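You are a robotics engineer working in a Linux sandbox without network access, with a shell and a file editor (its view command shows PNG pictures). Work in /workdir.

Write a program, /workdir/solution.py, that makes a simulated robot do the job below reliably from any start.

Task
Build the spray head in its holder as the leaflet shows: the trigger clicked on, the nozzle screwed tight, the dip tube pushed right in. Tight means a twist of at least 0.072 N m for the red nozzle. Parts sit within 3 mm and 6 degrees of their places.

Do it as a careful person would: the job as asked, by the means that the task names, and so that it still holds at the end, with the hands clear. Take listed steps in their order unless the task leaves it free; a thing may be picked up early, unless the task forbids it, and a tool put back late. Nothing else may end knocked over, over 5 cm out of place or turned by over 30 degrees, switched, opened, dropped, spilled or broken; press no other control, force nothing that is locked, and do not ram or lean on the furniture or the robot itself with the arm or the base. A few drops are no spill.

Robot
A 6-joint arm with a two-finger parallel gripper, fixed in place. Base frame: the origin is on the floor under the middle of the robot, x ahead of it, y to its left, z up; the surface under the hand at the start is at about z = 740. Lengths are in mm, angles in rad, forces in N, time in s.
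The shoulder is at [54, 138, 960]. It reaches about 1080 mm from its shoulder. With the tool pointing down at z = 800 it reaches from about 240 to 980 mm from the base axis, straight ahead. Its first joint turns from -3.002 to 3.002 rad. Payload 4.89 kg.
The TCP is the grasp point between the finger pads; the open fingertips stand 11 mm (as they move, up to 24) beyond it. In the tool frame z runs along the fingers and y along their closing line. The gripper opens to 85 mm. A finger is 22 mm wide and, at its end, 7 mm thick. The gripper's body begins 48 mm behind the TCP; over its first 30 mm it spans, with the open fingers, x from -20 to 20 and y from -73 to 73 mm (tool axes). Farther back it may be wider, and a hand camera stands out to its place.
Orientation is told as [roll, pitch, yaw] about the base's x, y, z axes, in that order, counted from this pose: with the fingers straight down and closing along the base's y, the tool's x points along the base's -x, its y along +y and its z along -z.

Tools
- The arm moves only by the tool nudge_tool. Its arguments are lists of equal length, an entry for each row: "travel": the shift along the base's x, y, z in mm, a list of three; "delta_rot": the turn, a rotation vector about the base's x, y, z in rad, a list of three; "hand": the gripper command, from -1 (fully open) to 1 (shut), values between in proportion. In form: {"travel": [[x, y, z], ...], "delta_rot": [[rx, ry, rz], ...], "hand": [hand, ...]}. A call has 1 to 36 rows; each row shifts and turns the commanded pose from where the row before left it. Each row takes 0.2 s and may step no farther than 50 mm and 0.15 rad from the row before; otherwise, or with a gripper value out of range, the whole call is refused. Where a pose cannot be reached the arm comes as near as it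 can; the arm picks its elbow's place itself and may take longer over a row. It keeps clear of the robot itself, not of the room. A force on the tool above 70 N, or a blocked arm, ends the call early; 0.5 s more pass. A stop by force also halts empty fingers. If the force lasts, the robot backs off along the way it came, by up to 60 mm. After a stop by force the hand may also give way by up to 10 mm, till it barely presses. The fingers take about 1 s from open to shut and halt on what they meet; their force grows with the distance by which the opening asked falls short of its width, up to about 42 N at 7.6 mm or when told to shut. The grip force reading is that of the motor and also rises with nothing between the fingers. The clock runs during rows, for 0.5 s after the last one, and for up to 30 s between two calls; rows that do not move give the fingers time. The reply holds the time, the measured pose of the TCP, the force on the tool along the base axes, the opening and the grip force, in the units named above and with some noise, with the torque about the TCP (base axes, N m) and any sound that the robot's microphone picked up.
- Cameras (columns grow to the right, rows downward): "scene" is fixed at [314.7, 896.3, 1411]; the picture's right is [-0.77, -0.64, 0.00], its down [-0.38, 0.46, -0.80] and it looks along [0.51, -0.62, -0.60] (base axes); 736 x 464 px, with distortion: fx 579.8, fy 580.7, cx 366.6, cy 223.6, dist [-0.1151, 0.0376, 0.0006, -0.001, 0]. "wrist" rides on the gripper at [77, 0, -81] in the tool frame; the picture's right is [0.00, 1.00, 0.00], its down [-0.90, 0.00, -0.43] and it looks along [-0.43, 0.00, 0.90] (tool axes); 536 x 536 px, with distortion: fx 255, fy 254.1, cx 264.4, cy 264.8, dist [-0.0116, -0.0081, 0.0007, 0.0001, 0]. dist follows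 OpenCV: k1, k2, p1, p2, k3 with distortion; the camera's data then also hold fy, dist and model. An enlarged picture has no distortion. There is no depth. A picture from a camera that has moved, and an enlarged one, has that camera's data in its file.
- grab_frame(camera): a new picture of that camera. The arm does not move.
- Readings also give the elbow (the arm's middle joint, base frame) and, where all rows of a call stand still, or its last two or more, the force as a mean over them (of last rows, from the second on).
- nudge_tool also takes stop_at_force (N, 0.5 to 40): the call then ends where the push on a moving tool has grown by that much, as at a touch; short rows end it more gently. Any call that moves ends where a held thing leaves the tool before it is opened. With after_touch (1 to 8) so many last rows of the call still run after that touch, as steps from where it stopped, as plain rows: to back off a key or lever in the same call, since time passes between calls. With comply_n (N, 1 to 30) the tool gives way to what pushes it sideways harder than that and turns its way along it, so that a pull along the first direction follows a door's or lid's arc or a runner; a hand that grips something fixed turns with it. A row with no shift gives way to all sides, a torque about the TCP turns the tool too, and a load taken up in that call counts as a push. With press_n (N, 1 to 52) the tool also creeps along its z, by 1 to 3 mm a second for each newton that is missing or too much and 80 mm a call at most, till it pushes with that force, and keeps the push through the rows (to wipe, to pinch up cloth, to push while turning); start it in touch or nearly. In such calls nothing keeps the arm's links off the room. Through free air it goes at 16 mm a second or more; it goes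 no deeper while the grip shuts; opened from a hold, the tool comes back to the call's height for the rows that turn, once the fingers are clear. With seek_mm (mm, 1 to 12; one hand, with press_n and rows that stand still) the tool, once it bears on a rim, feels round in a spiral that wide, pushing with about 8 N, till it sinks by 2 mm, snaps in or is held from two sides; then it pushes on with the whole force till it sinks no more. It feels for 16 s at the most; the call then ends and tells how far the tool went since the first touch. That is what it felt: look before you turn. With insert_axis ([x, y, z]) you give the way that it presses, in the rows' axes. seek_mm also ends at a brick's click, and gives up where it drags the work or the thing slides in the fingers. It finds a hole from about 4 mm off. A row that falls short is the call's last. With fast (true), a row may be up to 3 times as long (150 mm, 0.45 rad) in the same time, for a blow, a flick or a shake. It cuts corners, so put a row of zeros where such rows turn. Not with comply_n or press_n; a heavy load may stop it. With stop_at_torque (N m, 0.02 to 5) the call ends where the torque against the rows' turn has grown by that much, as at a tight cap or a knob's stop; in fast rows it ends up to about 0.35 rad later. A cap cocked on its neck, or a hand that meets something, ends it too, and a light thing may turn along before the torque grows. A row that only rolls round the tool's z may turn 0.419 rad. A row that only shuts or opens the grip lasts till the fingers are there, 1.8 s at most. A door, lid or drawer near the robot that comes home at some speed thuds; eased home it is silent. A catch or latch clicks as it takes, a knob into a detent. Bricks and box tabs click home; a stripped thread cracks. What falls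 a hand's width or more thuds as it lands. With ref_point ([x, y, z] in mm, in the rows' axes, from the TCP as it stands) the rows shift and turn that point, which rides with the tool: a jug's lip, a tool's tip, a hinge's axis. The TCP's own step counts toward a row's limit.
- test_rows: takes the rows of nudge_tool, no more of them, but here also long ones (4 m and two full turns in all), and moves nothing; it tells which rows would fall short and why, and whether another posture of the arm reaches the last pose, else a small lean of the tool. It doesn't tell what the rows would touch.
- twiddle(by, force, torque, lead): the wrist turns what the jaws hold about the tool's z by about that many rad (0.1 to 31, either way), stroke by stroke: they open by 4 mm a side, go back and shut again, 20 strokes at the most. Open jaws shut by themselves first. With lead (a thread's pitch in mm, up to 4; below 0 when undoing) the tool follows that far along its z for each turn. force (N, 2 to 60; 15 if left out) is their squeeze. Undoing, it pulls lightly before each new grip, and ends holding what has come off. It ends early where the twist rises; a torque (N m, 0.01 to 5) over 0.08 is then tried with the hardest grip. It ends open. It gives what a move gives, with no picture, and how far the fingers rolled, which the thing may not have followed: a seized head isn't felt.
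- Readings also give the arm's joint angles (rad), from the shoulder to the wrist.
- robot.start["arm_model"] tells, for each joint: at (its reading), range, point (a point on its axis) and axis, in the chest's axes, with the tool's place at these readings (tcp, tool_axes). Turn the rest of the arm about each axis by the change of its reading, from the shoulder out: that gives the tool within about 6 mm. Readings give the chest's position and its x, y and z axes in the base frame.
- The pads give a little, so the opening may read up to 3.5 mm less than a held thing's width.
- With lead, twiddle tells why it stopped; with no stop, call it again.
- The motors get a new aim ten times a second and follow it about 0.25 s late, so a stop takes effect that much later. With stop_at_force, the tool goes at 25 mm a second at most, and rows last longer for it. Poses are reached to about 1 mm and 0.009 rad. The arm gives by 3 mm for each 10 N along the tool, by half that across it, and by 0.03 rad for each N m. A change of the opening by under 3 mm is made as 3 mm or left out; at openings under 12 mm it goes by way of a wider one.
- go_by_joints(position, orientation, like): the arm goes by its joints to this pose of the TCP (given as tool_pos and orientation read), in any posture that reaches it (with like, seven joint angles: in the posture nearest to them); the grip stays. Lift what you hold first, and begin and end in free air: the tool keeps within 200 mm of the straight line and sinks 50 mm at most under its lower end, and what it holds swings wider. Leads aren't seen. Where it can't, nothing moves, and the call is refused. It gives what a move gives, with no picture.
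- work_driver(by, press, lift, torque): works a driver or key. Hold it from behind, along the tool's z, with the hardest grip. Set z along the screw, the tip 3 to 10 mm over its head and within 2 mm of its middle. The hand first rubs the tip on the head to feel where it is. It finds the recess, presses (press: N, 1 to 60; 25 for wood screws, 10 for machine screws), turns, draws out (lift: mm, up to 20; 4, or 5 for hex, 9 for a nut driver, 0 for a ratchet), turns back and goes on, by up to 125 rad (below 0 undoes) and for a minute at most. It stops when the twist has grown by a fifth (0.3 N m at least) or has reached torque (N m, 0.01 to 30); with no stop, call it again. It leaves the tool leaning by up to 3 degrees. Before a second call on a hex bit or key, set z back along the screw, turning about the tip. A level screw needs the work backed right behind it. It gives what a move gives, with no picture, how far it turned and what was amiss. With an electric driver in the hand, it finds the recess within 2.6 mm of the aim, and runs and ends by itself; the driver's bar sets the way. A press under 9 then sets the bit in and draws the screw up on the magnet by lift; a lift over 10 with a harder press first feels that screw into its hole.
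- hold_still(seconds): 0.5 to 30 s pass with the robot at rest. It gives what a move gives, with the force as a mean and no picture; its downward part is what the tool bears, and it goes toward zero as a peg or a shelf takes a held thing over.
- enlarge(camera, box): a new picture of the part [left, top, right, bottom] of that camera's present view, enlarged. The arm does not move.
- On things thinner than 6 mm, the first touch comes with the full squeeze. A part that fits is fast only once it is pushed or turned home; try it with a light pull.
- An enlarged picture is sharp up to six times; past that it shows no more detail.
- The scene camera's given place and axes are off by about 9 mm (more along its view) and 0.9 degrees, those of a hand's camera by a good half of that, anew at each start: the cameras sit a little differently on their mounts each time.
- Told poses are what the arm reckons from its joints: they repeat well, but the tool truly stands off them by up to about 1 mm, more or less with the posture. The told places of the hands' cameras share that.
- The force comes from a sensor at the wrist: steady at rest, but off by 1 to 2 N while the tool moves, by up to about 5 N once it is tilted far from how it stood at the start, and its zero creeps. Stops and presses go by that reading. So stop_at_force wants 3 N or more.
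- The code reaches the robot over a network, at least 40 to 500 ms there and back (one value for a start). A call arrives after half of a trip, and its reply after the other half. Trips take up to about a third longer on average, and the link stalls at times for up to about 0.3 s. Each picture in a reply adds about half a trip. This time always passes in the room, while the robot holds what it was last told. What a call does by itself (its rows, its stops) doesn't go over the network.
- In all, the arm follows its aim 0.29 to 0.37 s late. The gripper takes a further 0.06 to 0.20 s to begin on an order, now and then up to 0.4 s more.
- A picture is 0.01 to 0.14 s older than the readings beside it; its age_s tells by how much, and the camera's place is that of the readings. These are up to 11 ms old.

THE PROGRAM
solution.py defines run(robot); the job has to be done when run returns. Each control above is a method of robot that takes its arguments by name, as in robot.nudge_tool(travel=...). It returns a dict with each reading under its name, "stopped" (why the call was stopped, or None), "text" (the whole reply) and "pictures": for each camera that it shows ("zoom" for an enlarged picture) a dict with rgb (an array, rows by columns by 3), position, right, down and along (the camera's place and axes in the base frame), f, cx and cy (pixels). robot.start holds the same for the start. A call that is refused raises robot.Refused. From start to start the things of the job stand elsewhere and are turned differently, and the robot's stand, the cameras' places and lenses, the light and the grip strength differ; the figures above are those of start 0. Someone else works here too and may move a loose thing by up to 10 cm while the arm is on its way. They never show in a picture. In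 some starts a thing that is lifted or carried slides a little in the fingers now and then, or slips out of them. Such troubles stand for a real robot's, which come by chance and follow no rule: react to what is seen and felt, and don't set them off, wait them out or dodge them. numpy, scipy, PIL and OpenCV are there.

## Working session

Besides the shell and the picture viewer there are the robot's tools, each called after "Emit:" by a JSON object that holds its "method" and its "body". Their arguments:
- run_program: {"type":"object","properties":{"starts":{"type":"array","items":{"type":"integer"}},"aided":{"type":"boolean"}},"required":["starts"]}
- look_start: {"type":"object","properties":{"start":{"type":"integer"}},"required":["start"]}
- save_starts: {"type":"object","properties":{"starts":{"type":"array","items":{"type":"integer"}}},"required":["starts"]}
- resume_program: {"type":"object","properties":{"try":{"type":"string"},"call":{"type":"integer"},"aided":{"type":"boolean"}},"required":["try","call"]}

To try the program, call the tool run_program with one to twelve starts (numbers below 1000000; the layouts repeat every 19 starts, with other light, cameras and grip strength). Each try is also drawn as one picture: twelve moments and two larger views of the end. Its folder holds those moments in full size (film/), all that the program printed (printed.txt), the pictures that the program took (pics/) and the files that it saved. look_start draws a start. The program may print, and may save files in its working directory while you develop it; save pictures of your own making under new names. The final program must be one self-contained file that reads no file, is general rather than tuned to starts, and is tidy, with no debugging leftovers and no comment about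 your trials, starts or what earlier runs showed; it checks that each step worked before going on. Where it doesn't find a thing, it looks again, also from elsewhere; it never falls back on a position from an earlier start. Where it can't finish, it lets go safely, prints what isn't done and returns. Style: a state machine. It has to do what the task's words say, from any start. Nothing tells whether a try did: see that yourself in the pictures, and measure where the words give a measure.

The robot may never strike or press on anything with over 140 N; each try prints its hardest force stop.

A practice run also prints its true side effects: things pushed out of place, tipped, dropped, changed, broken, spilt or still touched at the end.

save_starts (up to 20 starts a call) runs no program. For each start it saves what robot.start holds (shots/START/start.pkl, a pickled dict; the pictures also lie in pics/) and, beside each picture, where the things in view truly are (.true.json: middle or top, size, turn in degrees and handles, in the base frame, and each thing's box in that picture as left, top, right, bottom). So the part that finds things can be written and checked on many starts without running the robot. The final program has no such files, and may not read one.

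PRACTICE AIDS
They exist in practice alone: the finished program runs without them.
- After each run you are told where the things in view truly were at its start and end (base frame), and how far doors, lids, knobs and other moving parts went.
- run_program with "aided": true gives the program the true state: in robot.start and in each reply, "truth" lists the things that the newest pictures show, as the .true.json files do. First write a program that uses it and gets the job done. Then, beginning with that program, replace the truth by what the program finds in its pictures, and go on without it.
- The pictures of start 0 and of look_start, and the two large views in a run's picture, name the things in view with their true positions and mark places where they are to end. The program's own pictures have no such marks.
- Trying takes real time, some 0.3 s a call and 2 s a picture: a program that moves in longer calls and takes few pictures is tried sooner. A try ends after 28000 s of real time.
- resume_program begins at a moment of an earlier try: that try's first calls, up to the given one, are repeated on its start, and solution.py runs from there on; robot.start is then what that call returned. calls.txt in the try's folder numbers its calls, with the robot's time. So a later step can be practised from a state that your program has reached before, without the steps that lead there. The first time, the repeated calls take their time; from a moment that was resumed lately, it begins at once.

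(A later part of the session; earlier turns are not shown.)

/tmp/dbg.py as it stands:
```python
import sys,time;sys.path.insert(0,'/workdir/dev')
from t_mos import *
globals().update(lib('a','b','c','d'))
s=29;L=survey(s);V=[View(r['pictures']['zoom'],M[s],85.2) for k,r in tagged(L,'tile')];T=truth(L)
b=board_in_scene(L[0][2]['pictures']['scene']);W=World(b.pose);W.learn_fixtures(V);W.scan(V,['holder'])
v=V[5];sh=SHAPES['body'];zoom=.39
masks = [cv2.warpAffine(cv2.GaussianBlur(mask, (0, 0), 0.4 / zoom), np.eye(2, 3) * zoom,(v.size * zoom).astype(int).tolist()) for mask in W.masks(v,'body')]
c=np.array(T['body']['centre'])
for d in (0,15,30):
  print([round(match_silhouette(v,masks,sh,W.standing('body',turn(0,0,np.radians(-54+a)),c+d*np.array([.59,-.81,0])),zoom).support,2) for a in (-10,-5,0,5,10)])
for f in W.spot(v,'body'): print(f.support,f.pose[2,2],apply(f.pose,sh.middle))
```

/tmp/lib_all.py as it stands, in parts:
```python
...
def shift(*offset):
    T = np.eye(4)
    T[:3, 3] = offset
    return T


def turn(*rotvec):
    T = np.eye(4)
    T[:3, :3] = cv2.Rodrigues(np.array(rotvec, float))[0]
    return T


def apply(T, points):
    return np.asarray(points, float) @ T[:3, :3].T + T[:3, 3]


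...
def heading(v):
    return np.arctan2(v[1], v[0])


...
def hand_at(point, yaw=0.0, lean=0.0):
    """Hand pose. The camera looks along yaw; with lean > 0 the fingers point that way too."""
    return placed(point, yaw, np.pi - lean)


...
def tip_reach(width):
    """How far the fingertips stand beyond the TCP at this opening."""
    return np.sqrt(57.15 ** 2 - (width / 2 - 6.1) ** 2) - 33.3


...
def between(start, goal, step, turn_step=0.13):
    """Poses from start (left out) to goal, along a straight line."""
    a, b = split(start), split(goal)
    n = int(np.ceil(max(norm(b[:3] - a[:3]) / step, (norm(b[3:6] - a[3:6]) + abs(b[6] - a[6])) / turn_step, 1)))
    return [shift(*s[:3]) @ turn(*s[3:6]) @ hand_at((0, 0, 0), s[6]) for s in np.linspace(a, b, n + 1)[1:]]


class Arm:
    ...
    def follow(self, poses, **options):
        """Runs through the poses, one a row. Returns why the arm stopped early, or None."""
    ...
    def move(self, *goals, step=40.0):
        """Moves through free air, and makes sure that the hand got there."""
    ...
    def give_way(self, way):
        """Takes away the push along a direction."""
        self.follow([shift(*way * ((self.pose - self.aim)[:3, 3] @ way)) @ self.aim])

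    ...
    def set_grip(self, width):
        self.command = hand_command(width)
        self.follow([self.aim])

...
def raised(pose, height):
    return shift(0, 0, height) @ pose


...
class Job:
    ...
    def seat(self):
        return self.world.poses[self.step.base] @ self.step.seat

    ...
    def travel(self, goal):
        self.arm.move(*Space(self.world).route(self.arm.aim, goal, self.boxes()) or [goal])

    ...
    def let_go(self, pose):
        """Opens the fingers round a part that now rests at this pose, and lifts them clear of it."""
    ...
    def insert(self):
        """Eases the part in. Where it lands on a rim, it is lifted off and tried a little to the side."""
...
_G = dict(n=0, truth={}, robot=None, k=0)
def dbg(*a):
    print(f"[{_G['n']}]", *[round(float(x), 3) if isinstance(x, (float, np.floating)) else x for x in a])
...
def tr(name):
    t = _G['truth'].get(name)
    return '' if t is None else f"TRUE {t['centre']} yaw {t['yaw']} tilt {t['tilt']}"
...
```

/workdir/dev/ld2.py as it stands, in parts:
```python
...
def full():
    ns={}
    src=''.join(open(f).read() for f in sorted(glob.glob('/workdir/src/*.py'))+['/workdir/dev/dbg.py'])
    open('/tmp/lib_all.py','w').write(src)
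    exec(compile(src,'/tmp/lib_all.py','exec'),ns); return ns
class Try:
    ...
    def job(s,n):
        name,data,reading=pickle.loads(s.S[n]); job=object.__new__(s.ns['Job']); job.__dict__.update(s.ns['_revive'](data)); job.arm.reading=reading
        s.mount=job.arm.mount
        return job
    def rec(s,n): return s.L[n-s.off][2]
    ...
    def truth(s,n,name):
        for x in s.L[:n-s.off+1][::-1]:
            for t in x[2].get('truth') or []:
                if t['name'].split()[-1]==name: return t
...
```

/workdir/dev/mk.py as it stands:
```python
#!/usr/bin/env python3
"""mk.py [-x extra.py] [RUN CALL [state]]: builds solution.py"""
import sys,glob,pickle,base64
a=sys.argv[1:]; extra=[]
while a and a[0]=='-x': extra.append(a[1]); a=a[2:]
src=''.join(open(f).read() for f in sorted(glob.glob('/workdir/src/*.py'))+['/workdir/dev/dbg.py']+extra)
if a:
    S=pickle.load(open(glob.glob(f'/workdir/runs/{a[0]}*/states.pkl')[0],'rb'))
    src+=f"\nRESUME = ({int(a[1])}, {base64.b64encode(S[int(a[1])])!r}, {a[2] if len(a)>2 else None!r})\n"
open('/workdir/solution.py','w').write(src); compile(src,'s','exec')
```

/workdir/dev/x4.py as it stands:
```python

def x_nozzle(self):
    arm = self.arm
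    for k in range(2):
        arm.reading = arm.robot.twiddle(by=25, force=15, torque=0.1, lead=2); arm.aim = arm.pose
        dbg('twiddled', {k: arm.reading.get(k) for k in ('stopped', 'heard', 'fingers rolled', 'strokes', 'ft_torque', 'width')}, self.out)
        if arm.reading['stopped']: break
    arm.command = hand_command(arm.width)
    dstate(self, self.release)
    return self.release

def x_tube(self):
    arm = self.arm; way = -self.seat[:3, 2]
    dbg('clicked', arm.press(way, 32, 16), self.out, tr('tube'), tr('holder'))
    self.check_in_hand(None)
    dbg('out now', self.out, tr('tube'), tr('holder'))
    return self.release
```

```bash
cd /workdir; cut -c1-200 runs/017_start6/printed.txt | head -62; python3 - <<'E'
import sys; sys.path.insert(0,'/workdir/dev')
from ld2 import *
ns=full(); globals().update(ns)
T=Try(ns,'017_start6')
for n in range(300,358):
    t,h,b=T.truth(n,'tube'),T.truth(n,'holder'),T.truth(n,'body')
    r=T.rec(n)
    u=np.array([np.cos(np.radians(36)),np.sin(np.radians(36))])
    print(n,T.L[n-T.off][0][:5],t['centre'],h['centre'],b['centre'],round((np.array(t['centre'])-h['centre'])[:2]@u,1),r.get('wrist_force'),r.get('heard'))
E
```

```text
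[271] STATE find tube t=479
[278] study tube [] ['0.74/-0.01/-3.0', '0.70/-0.02/-2.5']
[278]   levelled [463.47 171.36 756.21] x->165.3 z[ 0.99   0.142 -0.024] middle [538.68 182.16 754.4 ] TRUE [541.0, 182.0, 754.0] yaw -172.0 tilt 2
[278] STATE plan tube t=486
[278] plan False 12 6.908 15 [572.81 187.06 774.35] x->-171.8 z[-0.024 -0.003 -1.   ] 6.239 [702.57 275.94 775.36] x->-90.0 z[ 0.     0.026 -1.   ]
[278] STATE pick tube t=486
[281] confirm tube False 0.74 [-2.51 -0.34  0.  ] -0.002
[281] line up [-2.49 -0.52 -0.  ] [-0.  0. -0.]
[283] confirm tube False 0.75 [0.61 0.31 0.  ] -0.0
[283] line up [ 0.62  0.31 -0.  ] [-0.  0. -0.]
[287] gripped 5.9 35.1 [-0.2 -1.6  0.5] [-0.05, -0.05, 0.03]
[288] STATE put_down tube t=503
[292] in hand tube 0.48 [-1.71  0.28 -0.  ] [-0.01  0.   -0.  ]
[292] in hand tube 0.55 [-3.7   0.16  1.89] [-0.   -0.01  0.  ]
[292] line up [ 0.18 -1.71 -0.04] [ 0.   -0.01 -0.  ]
[296] in hand tube 0.5 [-0.21  0.12 -0.  ] [ 0.  0. -0.]
[296] in hand tube 0.53 [-2.32  0.08  1.5 ] [-0.01  0.   -0.  ]
[296] line up [ 0.26 -0.21 -0.  ] [ 0.  0. -0.]
[298]   stopped: stopped in row 12: the force on the tool changed by as much as was asked; the commanded pose now lies on the row's line, as far along as the tool got
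[300] put down [ 0.03  0.41 -0.26]
[303] STATE find tube t=524
[310] study tube [] ['0.90/0.02/0.7', '0.89/0.02/0.8', '0.52/0.01/-6.0', '0.53/0.01/-6.1', '0.50/0.07/-12.7']
[310]   levelled [702.14 321.42 752.89] x->-127.9 z[ 0.001 -1.     0.023] middle [702.18 245.44 754.63] TRUE [703.0, 245.0, 754.0] yaw -90.0 tilt 2
[310] STATE plan tube t=532
[310] plan True 1 6.254 15 [702.17 272.91 774.78] x->-90.0 z[ 0.    -0.023 -1.   ] 5.561 [-20.77  -0.    49.  ] x->109.0 z[1. 0. 0.]
[310] STATE pick tube t=532
[313] confirm tube False 0.95 [ 0.26 -0.85 -0.  ] -0.001
[313] line up [ 0.22 -0.85 -0.  ] [-0.  0. -0.]
[317] gripped 5.9 35.5 [0.2 0.6 0.6] [-0.09, -0.01, 0.03]
[318] STATE carry tube t=550
[324] in hand tube 0.78 [ 0.18  0.01 -0.  ] [-0.01  0.   -0.  ]
[324] in hand tube 0.75 [ 0.38 -0.09  1.78] [-0.01 -0.03 -0.  ]
[324] confirm holder False 0.92 [-0.22 -0.75 -0.  ] 0.005
[324] line up [-0.4  -0.81 -0.  ] [0.01 0.01 0.  ]
[326] STATE insert tube t=572
[328] insert 0 0 False out 2.558 [-0.1  0.3  0.6]
[328] STATE push_tube tube t=580
[329] press [ 0.1  0.  -0.1] 0.243 [0.2 0.3 0.3] [-0.03, 0.02, 0.01] 5.9
[330] press [-1.  -0.4 -0.2] 0.589 [0.7 0.2 1.8] [0.08, -0.12, 0.0] 5.9
[331] press [-1.6 -1.5 -0.1] 0.073 [-0.3  0.7  0.6] [-0.02, -0.02, 0.02] 5.9
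[332] press [-2.  -1.6  0.2] 3.868 [3.3 2.2 0.1] [0.0, -0.06, 0.04] 5.9
[333] press [-2.1 -1.5 -0.1] 4.787 [4.  2.8 0.4] [-0.02, -0.04, 0.03] 5.9
[334] press [-2.1 -1.5 -0.1] 4.404 [3.6 2.7 0.3] [-0.01, -0.08, 0.02] 5.9
[335] press [-2.3 -1.8  1.5] 7.007 [5.8 4.1 0.5] [0.08, -0.18, 0.02] 5.9
[336] press [-2.3 -2.2  1.3] 10.219 [8.1 6.4 1.2] [0.08, -0.16, 0.0] 5.9
[337] press [-2.4 -2.2  1.2] 9.675 [7.5 6.3 1.4] [0.06, -0.2, 0.0] 5.9
[338] press [-2.7 -2.1  2. ] 11.308 [9.3 6.6 1. ] [0.14, -0.22, 0.01] 5.9
[339] press [-3.5 -2.7  2. ] 12.043 [9.7 7.3 1.7] [0.11, -0.14, -0.01] 5.9
[340] press [-4.4 -3.5  2. ] 12.205 [9.9 7.3 1.8] [0.14, -0.12, -0.02] 5.9
[341] press [-4.8 -3.6  1.8] 12.493 [10.4  7.1  1.9] [0.11, -0.11, 0.0] 5.9
[342] press [-5.6 -4.4  1.4] 12.403 [10.   7.5  1.5] [0.09, -0.13, 0.0] 5.9
[343] press [-6.6 -5.4  1.1] 11.205 [9.1 6.7 1.8] [0.14, -0.11, -0.02] 5.9
[344] press [-6.7 -5.5  1. ] 10.889 [9.  6.3 1.5] [0.14, -0.07, -0.01] 5.9
[345] press [-7.7 -6.2  0.8] 10.638 [8.4 6.7 1.7] [0.08, -0.13, -0.02] 5.9
[346] press [-7.9 -6.4  1.3] 11.521 [9.2 7.1 1.6] [0.07, -0.18, 0.0] 5.9
[347] press [-8.  -6.5  1.3] 11.367 [9.3 6.7 1.5] [0.09, -0.12, -0.01] 5.9
[348] press [-8.9 -7.3  1.1] 11.102 [8.9 6.8 1.5] [0.13, -0.17, -0.01] 5.9
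[349] press [-9.9 -8.4  0.6] 10.476 [8.2 6.7 1.8] [0.06, -0.09, -0.04] 5.9
[350] press [-10.8  -8.4   1. ] 10.867 [8.9 6.4 1.5] [0.11, -0.15, -0.01] 5.9
[351] press [-10.9  -8.4   1. ] 10.786 [8.8 6.4 1.3] [0.08, -0.13, -0.01] 5.9
[352] press [-12.1  -9.8   1.1] 10.395 [8.1 6.7 1.7] [0.04, -0.14, -0.02] 5.9
[353] press [-12.1 -10.    0.7] 10.998 [8.7 6.9 1.8] [0.12, -0.14, -0.03] 5.9
300 nudge [703.0, 245.0, 754.0] [634.0, 351.0, 772.0] [592.0, 321.0, 809.0] -6.5 [0.0, 0.5, 0.9] None
301 nudge [703.0, 245.0, 754.0] [634.0, 351.0, 772.0] [592.0, 321.0, 809.0] -6.5 [-0.2, 0.1, 0.5] None
302 nudge [703.0, 245.0, 754.0] [634.0, 351.0, 772.0] [592.0, 321.0, 809.0] -6.5 [-0.4, 0.3, 0.4] None
303 nudge [703.0, 245.0, 754.0] [634.0, 351.0, 772.0] [592.0, 321.0, 809.0] -6.5 [-0.3, -0.1, 0.0] None
304 nudge [703.0, 245.0, 754.0] [634.0, 351.0, 772.0] [592.0, 321.0, 809.0] -6.5 [-0.3, 0.2, -0.2] None
305 enlar [703.0, 245.0, 754.0] [634.0, 351.0, 772.0] [592.0, 321.0, 809.0] -6.5 None None
306 enlar [703.0, 245.0, 754.0] [634.0, 351.0, 772.0] [592.0, 321.0, 809.0] -6.5 None None
307 nudge [703.0, 245.0, 754.0] [634.0, 351.0, 772.0] [592.0, 321.0, 809.0] -6.5 [0.0, 0.3, 0.3] None
308 enlar [703.0, 245.0, 754.0] [634.0, 351.0, 772.0] [592.0, 321.0, 809.0] -6.5 None None
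309 nudge [703.0, 245.0, 754.0] [634.0, 351.0, 772.0] [592.0, 321.0, 809.0] -6.5 [-0.3, 0.3, 0.2] None
310 enlar [703.0, 245.0, 754.0] [634.0, 351.0, 772.0] [592.0, 321.0, 809.0] -6.5 None None
311 nudge [703.0, 245.0, 754.0] [634.0, 351.0, 772.0] [592.0, 321.0, 809.0] -6.5 [-0.4, 0.5, 0.0] None
312 nudge [703.0, 245.0, 754.0] [634.0, 351.0, 772.0] [592.0, 321.0, 809.0] -6.5 [0.2, 0.4, 0.3] None
313 enlar [703.0, 245.0, 754.0] [634.0, 351.0, 772.0] [592.0, 321.0, 809.0] -6.5 None None
314 nudge [703.0, 245.0, 754.0] [634.0, 351.0, 772.0] [592.0, 321.0, 809.0] -6.5 [-0.1, 0.6, 0.1] None
315 nudge [703.0, 245.0, 754.0] [634.0, 351.0, 772.0] [592.0, 321.0, 809.0] -6.5 [-0.2, 0.5, 0.1] None
316 nudge [703.0, 245.0, 754.0] [634.0, 351.0, 772.0] [592.0, 321.0, 809.0] -6.5 [0.3, 0.5, 0.3] None
317 nudge [703.0, 245.0, 754.0] [634.0, 351.0, 772.0] [592.0, 321.0, 809.0] -6.5 [0.2, 0.6, 0.6] None
318 nudge [703.0, 245.0, 779.0] [634.0, 351.0, 772.0] [592.0, 321.0, 809.0] -6.5 [-0.4, 0.0, -0.3] None
319 nudge [691.0, 392.0, 874.0] [634.0, 351.0, 772.0] [592.0, 321.0, 809.0] 70.2 [-0.4, 0.2, 0.0] None
320 nudge [698.0, 397.0, 839.0] [634.0, 351.0, 772.0] [592.0, 321.0, 809.0] 78.8 [0.2, 0.4, 0.1] None
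321 nudge [698.0, 397.0, 829.0] [634.0, 351.0, 772.0] [592.0, 321.0, 809.0] 78.8 [0.3, 0.2, 0.2] None
322 enlar [698.0, 397.0, 829.0] [634.0, 351.0, 772.0] [592.0, 321.0, 809.0] 78.8 None None
323 enlar [698.0, 397.0, 829.0] [634.0, 351.0, 772.0] [592.0, 321.0, 809.0] 78.8 None None
324 enlar [698.0, 397.0, 829.0] [634.0, 351.0, 772.0] [592.0, 321.0, 809.0] 78.8 None None
325 nudge [698.0, 396.0, 829.0] [634.0, 351.0, 772.0] [592.0, 321.0, 809.0] 78.2 [-0.3, 0.1, 0.1] None
326 nudge [697.0, 396.0, 789.0] [634.0, 351.0, 772.0] [592.0, 321.0, 809.0] 77.4 [0.3, 0.0, 1.9] None
327 nudge [697.0, 396.0, 789.0] [634.0, 351.0, 772.0] [592.0, 321.0, 809.0] 77.4 [0.5, -0.3, 2.2] None
328 nudge [675.0, 380.0, 789.0] [634.0, 351.0, 772.0] [592.0, 320.0, 809.0] 50.2 [-0.1, 0.3, 0.6] None
329 nudge [675.0, 380.0, 789.0] [634.0, 351.0, 772.0] [592.0, 320.0, 809.0] 50.2 [0.2, 0.3, 0.3] None
330 nudge [674.0, 380.0, 789.0] [634.0, 351.0, 772.0] [592.0, 320.0, 809.0] 49.4 [0.7, 0.2, 1.8] None
331 nudge [674.0, 379.0, 789.0] [634.0, 351.0, 772.0] [592.0, 320.0, 809.0] 48.8 [-0.3, 0.7, 0.6] None
332 nudge [673.0, 379.0, 790.0] [634.0, 351.0, 772.0] [591.0, 320.0, 809.0] 48.0 [3.3, 2.2, 0.1] None
333 nudge [673.0, 379.0, 790.0] [634.0, 350.0, 772.0] [591.0, 320.0, 809.0] 48.6 [4.0, 2.8, 0.4] None
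334 nudge [673.0, 379.0, 789.0] [634.0, 350.0, 772.0] [591.0, 320.0, 809.0] 48.6 [3.6, 2.7, 0.3] None
335 nudge [673.0, 379.0, 791.0] [634.0, 350.0, 772.0] [591.0, 319.0, 810.0] 48.6 [5.8, 4.1, 0.5] None
336 nudge [673.0, 378.0, 791.0] [634.0, 350.0, 772.0] [591.0, 319.0, 810.0] 48.0 [8.1, 6.4, 1.2] None
337 nudge [673.0, 378.0, 791.0] [634.0, 350.0, 772.0] [591.0, 319.0, 810.0] 48.0 [7.5, 6.3, 1.4] None
338 nudge [672.0, 378.0, 792.0] [634.0, 350.0, 772.0] [590.0, 319.0, 810.0] 47.2 [9.3, 6.6, 1.0] None
339 nudge [672.0, 377.0, 792.0] [633.0, 350.0, 772.0] [589.0, 318.0, 810.0] 47.4 [9.7, 7.3, 1.7] None
340 nudge [671.0, 377.0, 792.0] [632.0, 349.0, 772.0] [589.0, 317.0, 810.0] 48.0 [9.9, 7.3, 1.8] None
341 nudge [671.0, 377.0, 791.0] [632.0, 349.0, 772.0] [588.0, 317.0, 810.0] 48.0 [10.4, 7.1, 1.9] None
342 nudge [670.0, 376.0, 791.0] [631.0, 348.0, 772.0] [588.0, 317.0, 810.0] 48.0 [10.0, 7.5, 1.5] None
343 nudge [669.0, 375.0, 791.0] [630.0, 347.0, 772.0] [587.0, 316.0, 810.0] 48.0 [9.1, 6.7, 1.8] None
344 nudge [669.0, 375.0, 791.0] [630.0, 347.0, 772.0] [586.0, 316.0, 810.0] 48.0 [9.0, 6.3, 1.5] None
345 nudge [668.0, 374.0, 790.0] [628.0, 346.0, 772.0] [585.0, 315.0, 809.0] 48.8 [8.4, 6.7, 1.7] None
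346 nudge [667.0, 374.0, 791.0] [628.0, 346.0, 772.0] [585.0, 315.0, 810.0] 48.0 [9.2, 7.1, 1.6] None
347 nudge [667.0, 374.0, 791.0] [628.0, 346.0, 772.0] [585.0, 315.0, 810.0] 48.0 [9.3, 6.7, 1.5] None
348 nudge [666.0, 373.0, 791.0] [627.0, 345.0, 772.0] [584.0, 314.0, 810.0] 48.0 [8.9, 6.8, 1.5] None
349 nudge [665.0, 372.0, 790.0] [626.0, 344.0, 772.0] [583.0, 313.0, 809.0] 48.0 [8.2, 6.7, 1.8] None
350 nudge [665.0, 372.0, 791.0] [626.0, 344.0, 772.0] [582.0, 313.0, 810.0] 48.0 [8.9, 6.4, 1.5] None
351 nudge [664.0, 372.0, 791.0] [625.0, 344.0, 772.0] [582.0, 313.0, 810.0] 48.0 [8.8, 6.4, 1.3] None
352 nudge [663.0, 371.0, 791.0] [624.0, 343.0, 772.0] [581.0, 311.0, 810.0] 48.0 [8.1, 6.7, 1.7] None
353 nudge [663.0, 370.0, 790.0] [624.0, 343.0, 772.0] [581.0, 311.0, 809.0] 47.4 [8.7, 6.9, 1.8] None
354 nudge [663.0, 370.0, 791.0] [624.0, 343.0, 772.0] [580.0, 311.0, 810.0] 47.4 [10.0, 6.6, 1.5] None
355 nudge [663.0, 370.0, 789.0] [623.0, 343.0, 772.0] [581.0, 311.0, 809.0] 48.2 [1.4, 0.8, 1.0] None
356 enlar [663.0, 370.0, 789.0] [623.0, 343.0, 772.0] [581.0, 311.0, 809.0] 48.2 None None
357 enlar [663.0, 370.0, 789.0] [623.0, 343.0, 772.0] [581.0, 311.0, 809.0] 48.2 None None
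```

View /workdir/runs/017_start6/film.png

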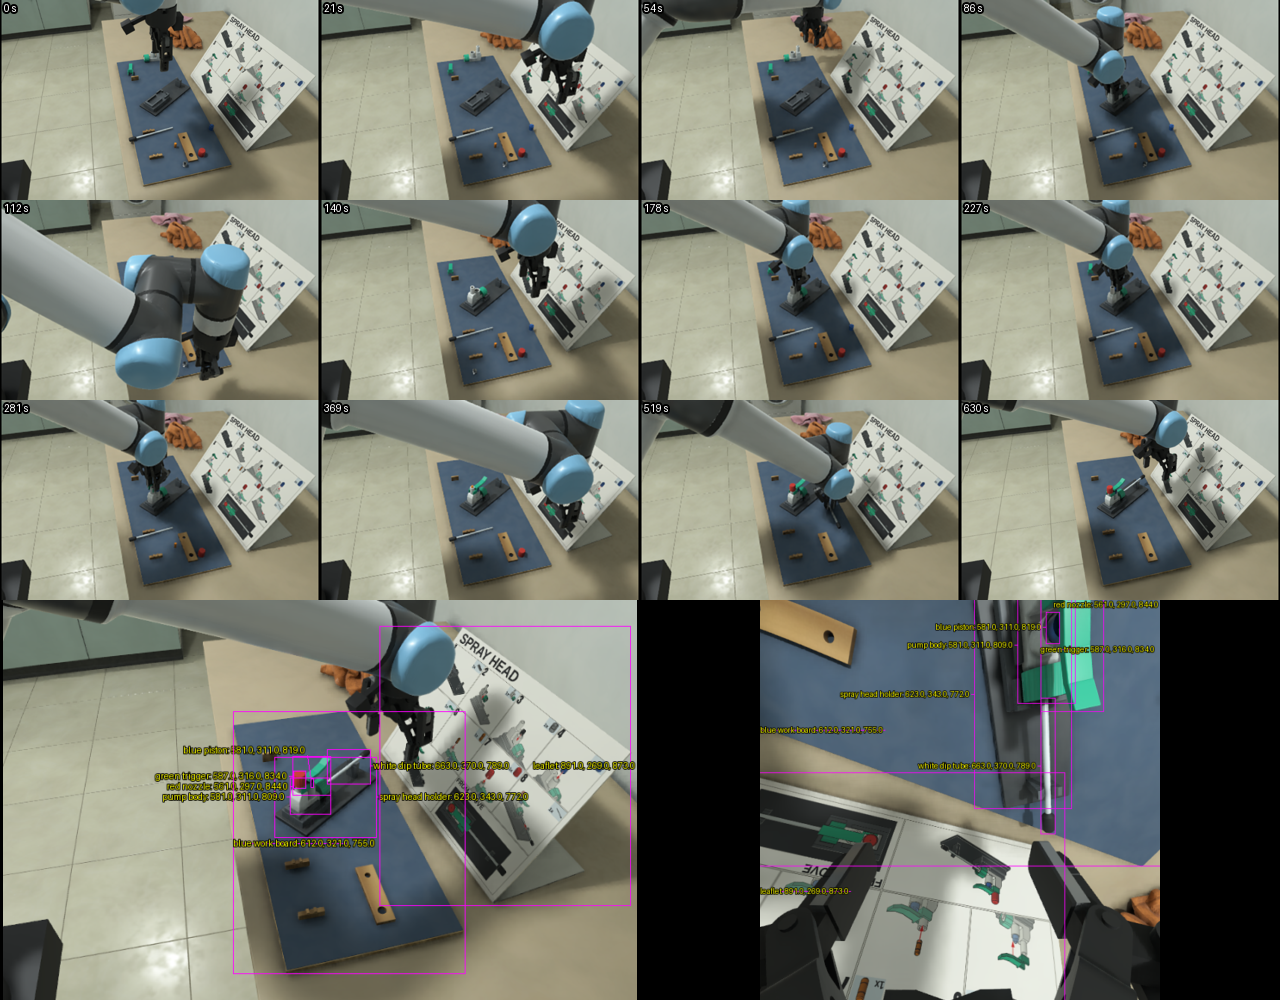

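```bash
cd /workdir; ls; ls start0/pics shots 2>/dev/null | head -30; python3 - <<'E'
import json,glob
for f in glob.glob('/workdir/shots/0/**/*.true.json',recursive=True)[:1]+glob.glob('/workdir/start0/pics/*.json')[:3]:
    print(f); print(open(f).read()[:2500])
E
```

```text
dev
mont.py
pics
runs
shots
solution.py
src
start0
shots:
0
1
10
11
12
13
14
15
16
17
18
2
3
4
5
6
7
8
9

start0/pics:
000_scene.json
000_scene.png
000_wrist.json
000_wrist.png
/workdir/shots/0/pics/000_wrist.true.json
{"time_s": 0.0, "things": [{"name": "spray head holder", "centre": [768.0, 337.0, 772.0], "size": [210.0, 80.0, 46.0], "yaw": 44.0, "tilt": 0, "foot_top_z": [749.0, 794.0], "box": [313, 282, 417, 354]}, {"name": "pump body", "centre": [829.0, 519.0, 785.0], "size": [78.0, 33.0, 72.0], "yaw": -112.0, "tilt": 0, "foot_top_z": [749.0, 821.0], "box": [435, 346, 498, 390]}, {"name": "steel spring", "centre": [850.0, 79.0, 756.0], "size": [12.0, 12.0, 14.0], "yaw": 36.0, "tilt": 0, "foot_top_z": [749.0, 763.0], "box": [223, 362, 231, 372]}, {"name": "blue piston", "centre": [605.0, 269.0, 761.0], "size": [15.0, 15.0, 24.0], "yaw": -31.0, "tilt": 0, "foot_top_z": [749.0, 772.0], "box": [336, 244, 348, 257]}, {"name": "orange swirl pin", "centre": [779.0, 202.0, 759.0], "size": [8.0, 8.0, 20.0], "yaw": 38.0, "tilt": 0, "foot_top_z": [749.0, 769.0], "box": [289, 335, 295, 345]}, {"name": "white dip tube", "centre": [679.0, 194.0, 757.0], "size": [152.0, 13.0, 13.0], "yaw": -170.0, "tilt": 2, "foot_top_z": [749.0, 766.0], "box": [279, 248, 298, 330]}, {"name": "green trigger", "centre": [705.0, 527.0, 757.0], "size": [79.0, 23.0, 30.0], "yaw": 171.0, "tilt": 21, "foot_top_z": [729.0, 785.0], "box": [467, 282, 500, 326]}, {"name": "red nozzle", "centre": [810.0, 110.0, 760.0], "size": [21.0,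 21.0, 22.0], "yaw": -90.0, "tilt": 0, "foot_top_z": [749.0, 771.0], "box": [236, 345, 247, 361]}, {"name": "blue work board", "centre": [720.0, 370.0, 755.0], "size": [620.0, 270.0, 30.0], "yaw": -90.0, "tilt": 0, "foot_top_z": [740.0, 769.0], "box": [203, 233, 554, 366]}]}
/workdir/start0/pics/000_wrist.json
{"position": [462.8, 153.9, 1108.4], "right": [-0.0011, 1.0, 0.0023], "down": [0.9032, -0.0001, 0.4292], "along": [0.4292, 0.0026, -0.9032], "f": 255.0, "cx": 264.4, "cy": 264.8, "fy": 254.1, "dist": [-0.0116, -0.0081, 0.0007, 0.0001, 0], "model": "radial", "age_s": 0.083}
/workdir/start0/pics/000_scene.json
{"position": [314.7, 896.3, 1411.0], "right": [-0.7723, -0.6353, 0.0], "down": [-0.3799, 0.4618, -0.8015], "along": [0.5092, -0.619, -0.598], "f": 579.8, "cx": 366.6, "cy": 223.6, "fy": 580.7, "dist": [-0.1151, 0.0376, 0.0006, -0.001, 0], "model": "radial", "age_s": 0.083}
```

View /workdir/start0/pics/000_scene.png

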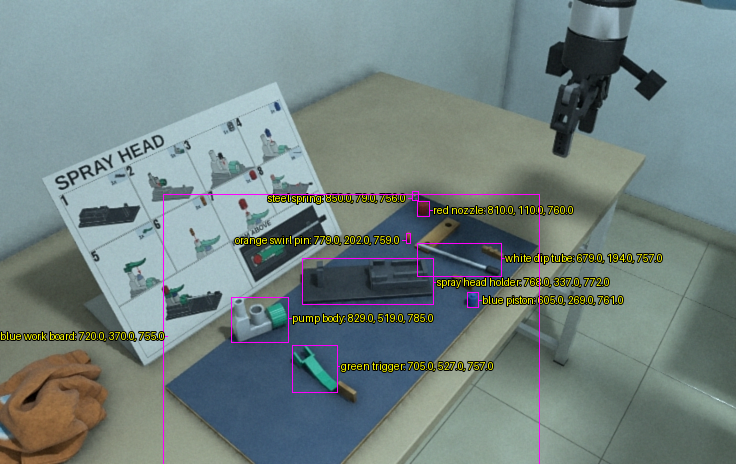

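```bash
cd /workdir; python3 - <<'E'
import sys; sys.path.insert(0,'/workdir/dev')
from ld2 import *
ns=full(); globals().update(ns)
for r in ('016_start6','016_start21','016_start23'):
    T=Try(ns,r)
    for i,x in enumerate(T.L):
        if x[0]=='twiddle': print(r,i,x[2]['text'][:900],'\n')
E
cat > dev/x5.py <<'E'

def x_tube(self):
    arm = self.arm; way = -self.seat[:3, 2]
    def show(tag):
        t, h = _G['truth']['tube'], _G['truth']['holder']
        dbg(tag, 'out', self.out, 'F', -arm.force @ way, arm.force, (np.array(t['centre']) - h['centre']) @ -way, h['centre'], arm.reading.get('heard'))
    for k in range(12):
        arm.follow([shift(*way * 0.8) @ arm.aim] * 3); show('push')
        if -arm.force @ way > 9: break
    for k in range(16):
        arm.follow([shift(*-way * 0.8) @ arm.aim] * 3); show('pull')
        if -arm.force @ way < -7: break
    for k in range(22):
        arm.follow([shift(*way * 0.8) @ arm.aim] * 3); show('push')
        if -arm.force @ way > 9: break
    arm.give_way(way)
    self.let_go(self.seat @ self.place.pose)
    # nozzle
    W = self.world
    pose = W.poses['nozzle']
    yaw = heading(W.poses['holder'][:3, 0])
    hand = hand_at(apply(pose, (0, 0, 9)), yaw) @ shift(0, 0, -tip_reach(21))
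    self.travel(raised(hand, 30)); arm.set_grip(30); arm.move(hand); arm.set_grip(0)
    for k in range(40):
        arm.follow([arm.aim @ turn(0, 0, 0.02)] * 3)
        dbg('twist', heading(-arm.pose[:3, 0]) - yaw, arm.reading['ft_torque'], arm.force, arm.reading.get('heard'), tr('nozzle'), tr('holder'))
    return None
E
python3 dev/mk.py -x dev/x4.py -x dev/x5.py 017_start6 328
```

```text
016_start6 262 time: 467.3
tool_pos: [570.6, 305.6, 867.1]
orientation: [0.0, -0.016, 0.864]
wrist_force: [-0.2, -0.4, 0.1]
mean force: [-0.15, 0.03, 0.33]
ft_torque: [0.06, -0.03, 0.0]
width: 32.0
grip_force: 0.0
joint angles: [0.309, 0.407, 0.0, 1.831, 2.25, 1.562, -0.555]
elbow: [218.0, 57.8, 1349.9]
chest position: [0.1, 0.2, 960.1]
chest axes: [[1.0, 0.0, 0.0], [0.0, 1.0, 0.0], [0.0, 0.0, 1.0]]
fingers rolled: 12.811
strokes: 7
stopped: the twist at the wrist rose to the torque asked for 

016_start21 234 time: 433.5
tool_pos: [740.6, 283.9, 868.9]
orientation: [-0.01, 0.007, 0.831]
wrist_force: [-0.3, 0.0, -1.0]
mean force: [-0.28, -0.21, -1.02]
ft_torque: [-0.05, -0.04, -0.02]
width: 31.1
grip_force: 0.1
joint angles: [0.216, 0.702, 0.0, 1.328, 2.028, 1.583, -0.614]
elbow: [326.0, 66.0, 1285.2]
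chest position: [0.1, -0.1, 960.0]
chest axes: [[1.0, 0.0, 0.0], [0.0, 1.0, 0.0], [0.0, 0.0, 1.0]]
fingers rolled: 12.846
strokes: 7
stopped: the twist at the wrist rose to the torque asked for 

016_start23 240 time: 440.2
tool_pos: [618.9, 266.1, 869.6]
orientation: [-0.016, -0.002, 0.688]
wrist_force: [-0.7, 0.5, -0.6]
mean force: [-0.54, 0.46, -0.32]
ft_torque: [-0.06, -0.08, -0.01]
width: 31.6
grip_force: 0.1
joint angles: [0.232, 0.454, 0.0, 1.747, 2.21, 1.585, -0.457]
elbow: [240.1, 50.0, 1342.1]
chest position: [0.0, 0.1, 959.9]
chest axes: [[1.0, 0.0, 0.0], [0.0, 1.0, 0.0], [0.0, 0.0, 1.0]]
fingers rolled: 12.723
strokes: 7
stopped: the twist at the wrist rose to the torque asked for 
```

Emit:
{"method": "resume_program", "body": {"try": "017_start6", "call": 328, "aided": true}}

```text
start 6: the program ran to its end; ended at 715 s after 90 calls; force stops 0; side effects: sh nozzle is still touched; picture: runs/018_start6/film.png
truly, at the start (base frame, mm): spray head holder middle [634.0, 350.0, 772.0], turned 36.0 degrees; pump body middle [639.0, 610.0, 785.0], turned 179.0 degrees; steel spring middle [610.0, 44.0, 756.0], turned 6.0 degrees; blue piston middle [741.0, 159.0, 761.0], turned -18.0 degrees; orange swirl pin middle [602.0, 115.0, 759.0], turned -53.0 degrees; white dip tube middle [541.0, 182.0, 754.0], turned -172.0 degrees; green trigger middle [529.0, 554.0, 757.0], turned 81.0 degrees; red nozzle middle [672.0, 70.0, 760.0], turned 20.0 degrees; blue work board middle [613.0, 321.0, 755.0], turned -90.0 degrees; leaflet middle [891.0, 269.0, 873.0], turned -84.0 degrees
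truly, at the end (base frame, mm): spray head holder middle [633.0, 350.0, 772.0], turned 35.0 degrees; pump body middle [591.0, 320.0, 809.0], turned 34.0 degrees; blue piston middle [590.0, 319.0, 819.0], turned 0.0 degrees; white dip tube middle [673.0, 378.0, 789.0], turned 36.0 degrees; green trigger middle [597.0, 324.0, 834.0], turned 33.0 degrees; red nozzle middle [570.0, 306.0, 844.0], turned -3.0 degrees; blue work board middle [612.0, 321.0, 755.0], turned -90.0 degrees; leaflet middle [891.0, 269.0, 873.0], turned -84.0 degrees
772.0] yaw 36.0 tilt 0
[402] twist -0.477 [0.05, 0.01, 0.19] [ 0.  -0.5  0.6] None TRUE [570.0, 306.0, 844.0] yaw 10.0 tilt 0 TRUE [633.0, 350.0, 772.0] yaw 36.0 tilt 0
[403] twist -0.5 [0.06, 0.01, 0.2] [ 0.1 -0.5  0. ] None TRUE [570.0, 306.0, 844.0] yaw 9.0 tilt 0 TRUE [633.0, 350.0, 772.0] yaw 36.0 tilt 0
[404] twist -0.517 [0.03, -0.03, 0.2] [-0.2 -0.4  0.4] None TRUE [570.0, 306.0, 844.0] yaw 8.0 tilt 0 TRUE [633.0, 350.0, 772.0] yaw 36.0 tilt 0
[405] twist -0.538 [-0.01, -0.03, 0.22] [-0.1 -0.1  0.3] None TRUE [570.0, 306.0, 844.0] yaw 7.0 tilt 0 TRUE [633.0, 350.0, 772.0] yaw 36.0 tilt 0
[406] twist -0.553 [0.0, -0.04, 0.23] [-0.2 -0.2  0.1] None TRUE [570.0, 306.0, 844.0] yaw 6.0 tilt 0 TRUE [633.0, 350.0, 772.0] yaw 36.0 tilt 0
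[407] twist -0.574 [-0.04, -0.04, 0.23] [-0.2  0.1  0.2] None TRUE [570.0, 306.0, 844.0] yaw 5.0 tilt 0 TRUE [633.0, 350.0, 772.0] yaw 36.0 tilt 0
[408] twist -0.594 [-0.02, -0.03, 0.24] [-0.2  0.  -0.1] None TRUE [570.0, 306.0, 844.0] yaw 5.0 tilt 0 TRUE [633.0, 350.0, 772.0] yaw 36.0 tilt 0
[409] twist -0.615 [0.03, 0.05, 0.24] [ 0.3 -0.3  0. ] None TRUE [570.0, 306.0, 844.0] yaw 4.0 tilt 0 TRUE [633.0, 350.0, 772.0] yaw 36.0 tilt 0
[410] twist -0.634 [-0.03, -0.04, 0.22] [-0.2  0.1  0.3] None TRUE [570.0, 306.0, 844.0] yaw 3.0 tilt 0 TRUE [633.0, 350.0, 772.0] yaw 35.0 tilt 0
[411] twist -0.657 [0.02, -0.06, 0.25] [-0.2 -0.4 -0.1] None TRUE [570.0, 306.0, 844.0] yaw 2.0 tilt 0 TRUE [633.0, 350.0, 772.0] yaw 35.0 tilt 0
[412] twist -0.676 [-0.05, 0.01, 0.26] [0.2 0.2 0.2] None TRUE [570.0, 306.0, 844.0] yaw 1.0 tilt 0 TRUE [633.0, 350.0, 772.0] yaw 35.0 tilt 0
[413] twist -0.695 [-0.01, 0.0, 0.25] [ 0.1 -0.1  0.1] None TRUE [570.0, 306.0, 844.0] yaw 0.0 tilt 0 TRUE [633.0, 350.0, 772.0] yaw 35.0 tilt 0
[414] twist -0.714 [-0.01, 0.02, 0.25] [ 0.3 -0.2  0.4] None TRUE [570.0, 306.0, 844.0] yaw 0.0 tilt 0 TRUE [633.0, 350.0, 772.0] yaw 35.0 tilt 0
[415] twist -0.732 [0.01, -0.02, 0.25] [-0.1 -0.3  0.3] None TRUE [570.0, 306.0, 844.0] yaw -1.0 tilt 0 TRUE [633.0, 350.0, 772.0] yaw 35.0 tilt 0
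[416] twist -0.751 [0.01, 0.01, 0.26] [ 0.2 -0.2  0.1] None TRUE [570.0, 306.0, 844.0] yaw -2.0 tilt 0 TRUE [633.0, 350.0, 772.0] yaw 35.0 tilt 0
[417] twist -0.775 [0.03, 0.03, 0.27] [ 0.2 -0.4  0. ] None TRUE [570.0, 306.0, 844.0] yaw -3.0 tilt 0 TRUE [633.0, 350.0, 772.0] yaw 35.0 tilt 0
[418] twist -0.795 [0.02, -0.04, 0.27] [-0.2 -0.3  0. ] None TRUE [570.0, 306.0, 844.0] yaw -3.0 tilt 0 TRUE [633.0, 350.0, 772.0] yaw 35.0 tilt 0
```

```bash
cd /workdir; cut -c1-150 runs/018_start6/printed.txt | head -75
```

```text
[328] STATE push_tube tube t=580
[329] push out 2.592 F 0.14 [0.1 0.1 0.4] 50.803 [634.0, 351.0, 772.0] None
[330] push out 1.313 F 0.14 [0.1 0.1 0.1] 49.406 [634.0, 351.0, 772.0] None
[331] push out 0.835 F 0.536 [0.3 0.5 0.3] 48.82 [634.0, 351.0, 772.0] None
[332] push out -0.263 F 2.662 [2.2 1.5 0.2] 48.01 [634.0, 351.0, 772.0] None
[333] push out -0.285 F 2.706 [2.4 1.3 0.5] 48.01 [634.0, 351.0, 772.0] None
[334] push out -0.422 F 5.008 [4.3 2.6 0.6] 48.597 [634.0, 350.0, 772.0] None
[335] push out -0.554 F 6.675 [5.2 4.2 1.1] 48.01 [634.0, 350.0, 772.0] None
[336] push out -0.932 F 8.161 [6.6 4.8 1.2] 48.01 [634.0, 350.0, 772.0] None
[337] push out -1.007 F 10.035 [7.9 6.2 1.2] 48.01 [634.0, 350.0, 772.0] None
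[338] pull out -1.072 F 8.697 [6.9 5.3 1.2] 48.01 [634.0, 350.0, 772.0] None
[339] pull out -0.869 F 5.522 [4.5 3.2 0.7] 48.01 [634.0, 350.0, 772.0] None
[340] pull out -0.95 F 5.022 [4.1 2.9 0.8] 48.01 [634.0, 350.0, 772.0] None
[341] pull out -0.744 F 1.184 [1.1 0.5 1.3] 48.597 [634.0, 350.0, 772.0] None
[342] pull out -0.646 F 0.567 [0.7 0.  0.7] 48.597 [634.0, 350.0, 772.0] None
[343] pull out -0.129 F -0.489 [ 0.7 -1.8  0.2] 48.597 [634.0, 350.0, 772.0] None
[344] pull out 1.334 F -0.257 [-0.1 -0.3  0. ] 49.993 [634.0, 350.0, 772.0] None
[345] pull out 1.334 F -0.117 [ 0.  -0.2  0.3] 49.993 [634.0, 350.0, 772.0] None
[346] pull out 2.695 F 0.059 [0.  0.1 0.2] 52.199 [634.0, 350.0, 772.0] None
[347] pull out 3.335 F 0.17 [ 0.5 -0.4 -0.1] 52.199 [634.0, 350.0, 772.0] None
[348] pull out 4.092 F 0.332 [ 0.7 -0.4  0.1] 53.596 [634.0, 350.0, 772.0] None
[349] pull out 4.71 F -0.805 [ 0.6 -2.2  0. ] 53.596 [634.0, 350.0, 772.0] None
[350] pull out 5.268 F -0.635 [ 1.1 -2.6  0.2] 54.406 [634.0, 350.0, 772.0] None
[351] pull out 6.592 F -0.271 [ 0.1 -0.6 -0.1] 55.802 [634.0, 350.0, 772.0] None
[352] pull out 6.673 F -0.109 [ 0.3 -0.6  0.1] 55.802 [634.0, 350.0, 772.0] None
[353] pull out 7.79 F -1.062 [ 0.5 -2.5  0. ] 56.389 [634.0, 350.0, 772.0] None
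[354] push out 7.871 F -0.352 [ 0.  -0.6 -0.5] 56.389 [634.0, 350.0, 772.0] None
[355] push out 6.371 F 0.045 [ 0.2 -0.2  0. ] 54.992 [634.0, 350.0, 772.0] None
[356] push out 6.371 F 0.405 [ 0.5  0.  -0.1] 54.992 [634.0, 350.0, 772.0] None
[357] push out 5.07 F -0.154 [ 0.1 -0.4  0. ] 53.596 [634.0, 350.0, 772.0] None
[358] push out 5.07 F -0.073 [ 0.2 -0.4 -0.1] 53.596 [634.0, 350.0, 772.0] None
[359] push out 3.525 F 0.265 [ 0.4 -0.1 -0.1] 52.199 [634.0, 350.0, 772.0] None
[360] push out 2.754 F 0.14 [0.1 0.1 0.1] 52.199 [634.0, 350.0, 772.0] None
[361] push out 2.048 F -0.257 [-0.1 -0.3  0.4] 51.39 [634.0, 350.0, 772.0] None
[362] push out 1.357 F 0.176 [0.  0.3 0.4] 50.803 [634.0, 350.0, 772.0] None
[363] push out -0.084 F 0.117 [ 0.   0.2 -0.2] 48.597 [634.0, 350.0, 772.0] None
[364] push out -0.084 F -0.265 [-0.4  0.1 -0.1] 48.597 [634.0, 350.0, 772.0] None
[365] push out -0.822 F 2.338 [1.8 1.5 0.3] 48.597 [634.0, 350.0, 772.0] None
[366] push out -1.001 F 4.175 [3.2 2.7 0.3] 48.01 [634.0, 350.0, 772.0] None
[367] push out -1.001 F 4.918 [3.9 3.  0.5] 48.01 [634.0, 350.0, 772.0] None
[368] push out -1.23 F 6.815 [5.3 4.3 1. ] 48.82 [633.0, 350.0, 772.0] None
[369] push out -1.513 F 8.58 [6.9 5.1 1.5] 48.01 [633.0, 350.0, 772.0] None
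[370] push out -1.587 F 10.337 [8.2 6.3 1. ] 48.01 [633.0, 350.0, 772.0] None
[379] twist -0.017 [0.07, 0.02, 0.04] [-0.1  0.6  0.2] None TRUE [570.0, 305.0, 844.0] yaw 25.0 tilt 0 TRUE [633.0, 350.0, 772.0] yaw 36.0 tilt 0
[380] twist -0.037 [0.02, -0.03, 0.11] [-0.2  0.4  0.2] None TRUE [570.0, 305.0, 844.0] yaw 23.0 tilt 0 TRUE [633.0, 350.0, 772.0] yaw 36.0 tilt 0
[381] twist -0.054 [0.0, -0.06, 0.15] [-0.4  0.4  0.6] None TRUE [570.0, 305.0, 844.0] yaw 23.0 tilt 0 TRUE [633.0, 350.0, 772.0] yaw 36.0 tilt 0
[382] twist -0.073 [0.03, -0.05, 0.12] [-0.3 -0.2 -0.1] None TRUE [570.0, 305.0, 844.0] yaw 22.0 tilt 0 TRUE [633.0, 350.0, 772.0] yaw 36.0 tilt 0
[383] twist -0.098 [-0.01, 0.01, 0.13] [0.3 0.  0.1] None TRUE [570.0, 305.0, 844.0] yaw 21.0 tilt 0 TRUE [633.0, 350.0, 772.0] yaw 36.0 tilt 0
[384] twist -0.116 [-0.02, -0.05, 0.14] [-0.2  0.1  0.2] None TRUE [570.0, 305.0, 844.0] yaw 21.0 tilt 0 TRUE [633.0, 350.0, 772.0] yaw 36.0 tilt 0
[385] twist -0.138 [-0.04, 0.0, 0.14] [0.2 0.3 0.1] None TRUE [570.0, 305.0, 844.0] yaw 20.0 tilt 0 TRUE [633.0, 350.0, 772.0] yaw 36.0 tilt 0
[386] twist -0.156 [-0.02, 0.0, 0.14] [0.1 0.1 0.1] None TRUE [570.0, 305.0, 844.0] yaw 20.0 tilt 0 TRUE [633.0, 350.0, 772.0] yaw 36.0 tilt 0
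[387] twist -0.178 [0.02, -0.04, 0.15] [-0.2 -0.3  0.3] None TRUE [570.0, 305.0, 844.0] yaw 19.0 tilt 0 TRUE [633.0, 350.0, 772.0] yaw 36.0 tilt 0
[388] twist -0.196 [-0.01, -0.02, 0.16] [0.  0.1 0.3] None TRUE [570.0, 305.0, 844.0] yaw 19.0 tilt 0 TRUE [633.0, 350.0, 772.0] yaw 36.0 tilt 0
[389] twist -0.219 [0.04, -0.08, 0.14] [-0.4 -0.5  0.3] None TRUE [570.0, 305.0, 844.0] yaw 19.0 tilt 0 TRUE [633.0, 350.0, 772.0] yaw 36.0 tilt 0
[390] twist -0.238 [0.04, -0.04, 0.14] [-0.2 -0.5  0.4] None TRUE [570.0, 305.0, 844.0] yaw 19.0 tilt 0 TRUE [633.0, 350.0, 772.0] yaw 36.0 tilt 0
[391] twist -0.26 [-0.04, -0.03, 0.14] [0.1 0.  0.3] None TRUE [570.0, 305.0, 844.0] yaw 19.0 tilt 0 TRUE [633.0, 350.0, 772.0] yaw 36.0 tilt 0
[392] twist -0.276 [0.0, 0.0, 0.14] [ 0.3 -0.1  0.3] None TRUE [570.0, 305.0, 844.0] yaw 18.0 tilt 0 TRUE [633.0, 350.0, 772.0] yaw 36.0 tilt 0
[393] twist -0.299 [0.02, -0.02, 0.14] [-0.1 -0.4  0.5] None TRUE [570.0, 305.0, 844.0] yaw 17.0 tilt 0 TRUE [633.0, 350.0, 772.0] yaw 36.0 tilt 0
[394] twist -0.318 [-0.03, 0.02, 0.16] [0.2 0.  0. ] None TRUE [570.0, 305.0, 844.0] yaw 16.0 tilt 0 TRUE [633.0, 350.0, 772.0] yaw 36.0 tilt 0
[395] twist -0.334 [-0.04, 0.0, 0.16] [0.  0.  0.4] None TRUE [570.0, 305.0, 844.0] yaw 16.0 tilt 0 TRUE [633.0, 350.0, 772.0] yaw 36.0 tilt 0
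[396] twist -0.357 [-0.05, 0.02, 0.16] [0.2 0.1 0.1] None TRUE [570.0, 305.0, 844.0] yaw 15.0 tilt 0 TRUE [633.0, 350.0, 772.0] yaw 36.0 tilt 0
[397] twist -0.377 [-0.03, -0.01, 0.16] [0.  0.  0.2] None TRUE [570.0, 305.0, 844.0] yaw 14.0 tilt 0 TRUE [633.0, 350.0, 772.0] yaw 36.0 tilt 0
[398] twist -0.397 [-0.01, 0.01, 0.18] [ 0.1 -0.1  0.1] None TRUE [570.0, 305.0, 844.0] yaw 13.0 tilt 0 TRUE [633.0, 350.0, 772.0] yaw 36.0 tilt 0
[399] twist -0.418 [0.01, -0.01, 0.17] [ 0.  -0.2  0.2] None TRUE [570.0, 305.0, 844.0] yaw 13.0 tilt 0 TRUE [633.0, 350.0, 772.0] yaw 36.0 tilt 0
[400] twist -0.435 [0.03, -0.01, 0.19] [ 0.  -0.3  0.4] None TRUE [570.0, 305.0, 844.0] yaw 12.0 tilt 0 TRUE [633.0, 350.0, 772.0] yaw 36.0 tilt 0
[401] twist -0.456 [0.07, -0.07, 0.19] [-0.4 -0.5  0.6] None TRUE [570.0, 305.0, 844.0] yaw 11.0 tilt 0 TRUE [633.0, 350.0, 772.0] yaw 36.0 tilt 0
[402] twist -0.477 [0.05, 0.01, 0.19] [ 0.  -0.5  0.6] None TRUE [570.0, 306.0, 844.0] yaw 10.0 tilt 0 TRUE [633.0, 350.0, 772.0] yaw 36.0 tilt 0
[403] twist -0.5 [0.06, 0.01, 0.2] [ 0.1 -0.5  0. ] None TRUE [570.0, 306.0, 844.0] yaw 9.0 tilt 0 TRUE [633.0, 350.0, 772.0] yaw 36.0 tilt 0
[404] twist -0.517 [0.03, -0.03, 0.2] [-0.2 -0.4  0.4] None TRUE [570.0, 306.0, 844.0] yaw 8.0 tilt 0 TRUE [633.0, 350.0, 772.0] yaw 36.0 tilt 0
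[405] twist -0.538 [-0.01, -0.03, 0.22] [-0.1 -0.1  0.3] None TRUE [570.0, 306.0, 844.0] yaw 7.0 tilt 0 TRUE [633.0, 350.0, 772.0] yaw 36.0 tilt 0
[406] twist -0.553 [0.0, -0.04, 0.23] [-0.2 -0.2  0.1] None TRUE [570.0, 306.0, 844.0] yaw 6.0 tilt 0 TRUE [633.0, 350.0, 772.0] yaw 36.0 tilt 0
[407] twist -0.574 [-0.04, -0.04, 0.23] [-0.2  0.1  0.2] None TRUE [570.0, 306.0, 844.0] yaw 5.0 tilt 0 TRUE [633.0, 350.0, 772.0] yaw 36.0 tilt 0
[408] twist -0.594 [-0.02, -0.03, 0.24] [-0.2  0.  -0.1] None TRUE [570.0, 306.0, 844.0] yaw 5.0 tilt 0 TRUE [633.0, 350.0, 772.0] yaw 36.0 tilt 0
[409] twist -0.615 [0.03, 0.05, 0.24] [ 0.3 -0.3  0. ] None TRUE [570.0, 306.0, 844.0] yaw 4.0 tilt 0 TRUE [633.0, 350.0, 772.0] yaw 36.0 tilt 0
[410] twist -0.634 [-0.03, -0.04, 0.22] [-0.2  0.1  0.3] None TRUE [570.0, 306.0, 844.0] yaw 3.0 tilt 0 TRUE [633.0, 350.0, 772.0] yaw 35.0 tilt 0
```

```bash
cd /workdir; cat > dev/x5.py <<'E'

def x_tube(self):
    arm = self.arm; way = -self.seat[:3, 2]
    def show(tag):
        t, h = _G['truth']['tube'], _G['truth']['holder']
        dbg(tag, 'out', self.out, 'F', -arm.force @ way, arm.force, (np.array(t['centre']) - h['centre']) @ -way, h['centre'], h['yaw'], _G['truth']['board']['centre'], t['centre'], arm.reading.get('heard'))
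    for k in range(20):
        arm.follow(between(arm.aim, shift(*way * 6) @ arm.aim, 1.0), stop_at_force=15); show('slide')
        if -arm.force @ way > 16: break
    for k in range(16):
        arm.follow([shift(*way * 1) @ arm.aim] * 3); show('push')
        if -arm.force @ way > 30: break
    for k in range(16):
        arm.follow([shift(*-way * 1.5) @ arm.aim] * 3); show('pull')
        if -arm.force @ way < -7: break
    return None
E
python3 dev/mk.py -x dev/x4.py -x dev/x5.py 016_start23 249; python3 - <<'E'
import sys; sys.path.insert(0,'/workdir/dev')
from ld2 import *
ns=full(); globals().update(ns)
T=Try(ns,'016_start23'); W=T.job(249).world
print(apply(inv(W.poses['holder'])@W.poses['board'],[(10,-157,0),(40,-157,0)]))
E
```

```text
[[-128.67  -13.36   -0.65]
 [-127.98  -43.35   -0.65]]
```

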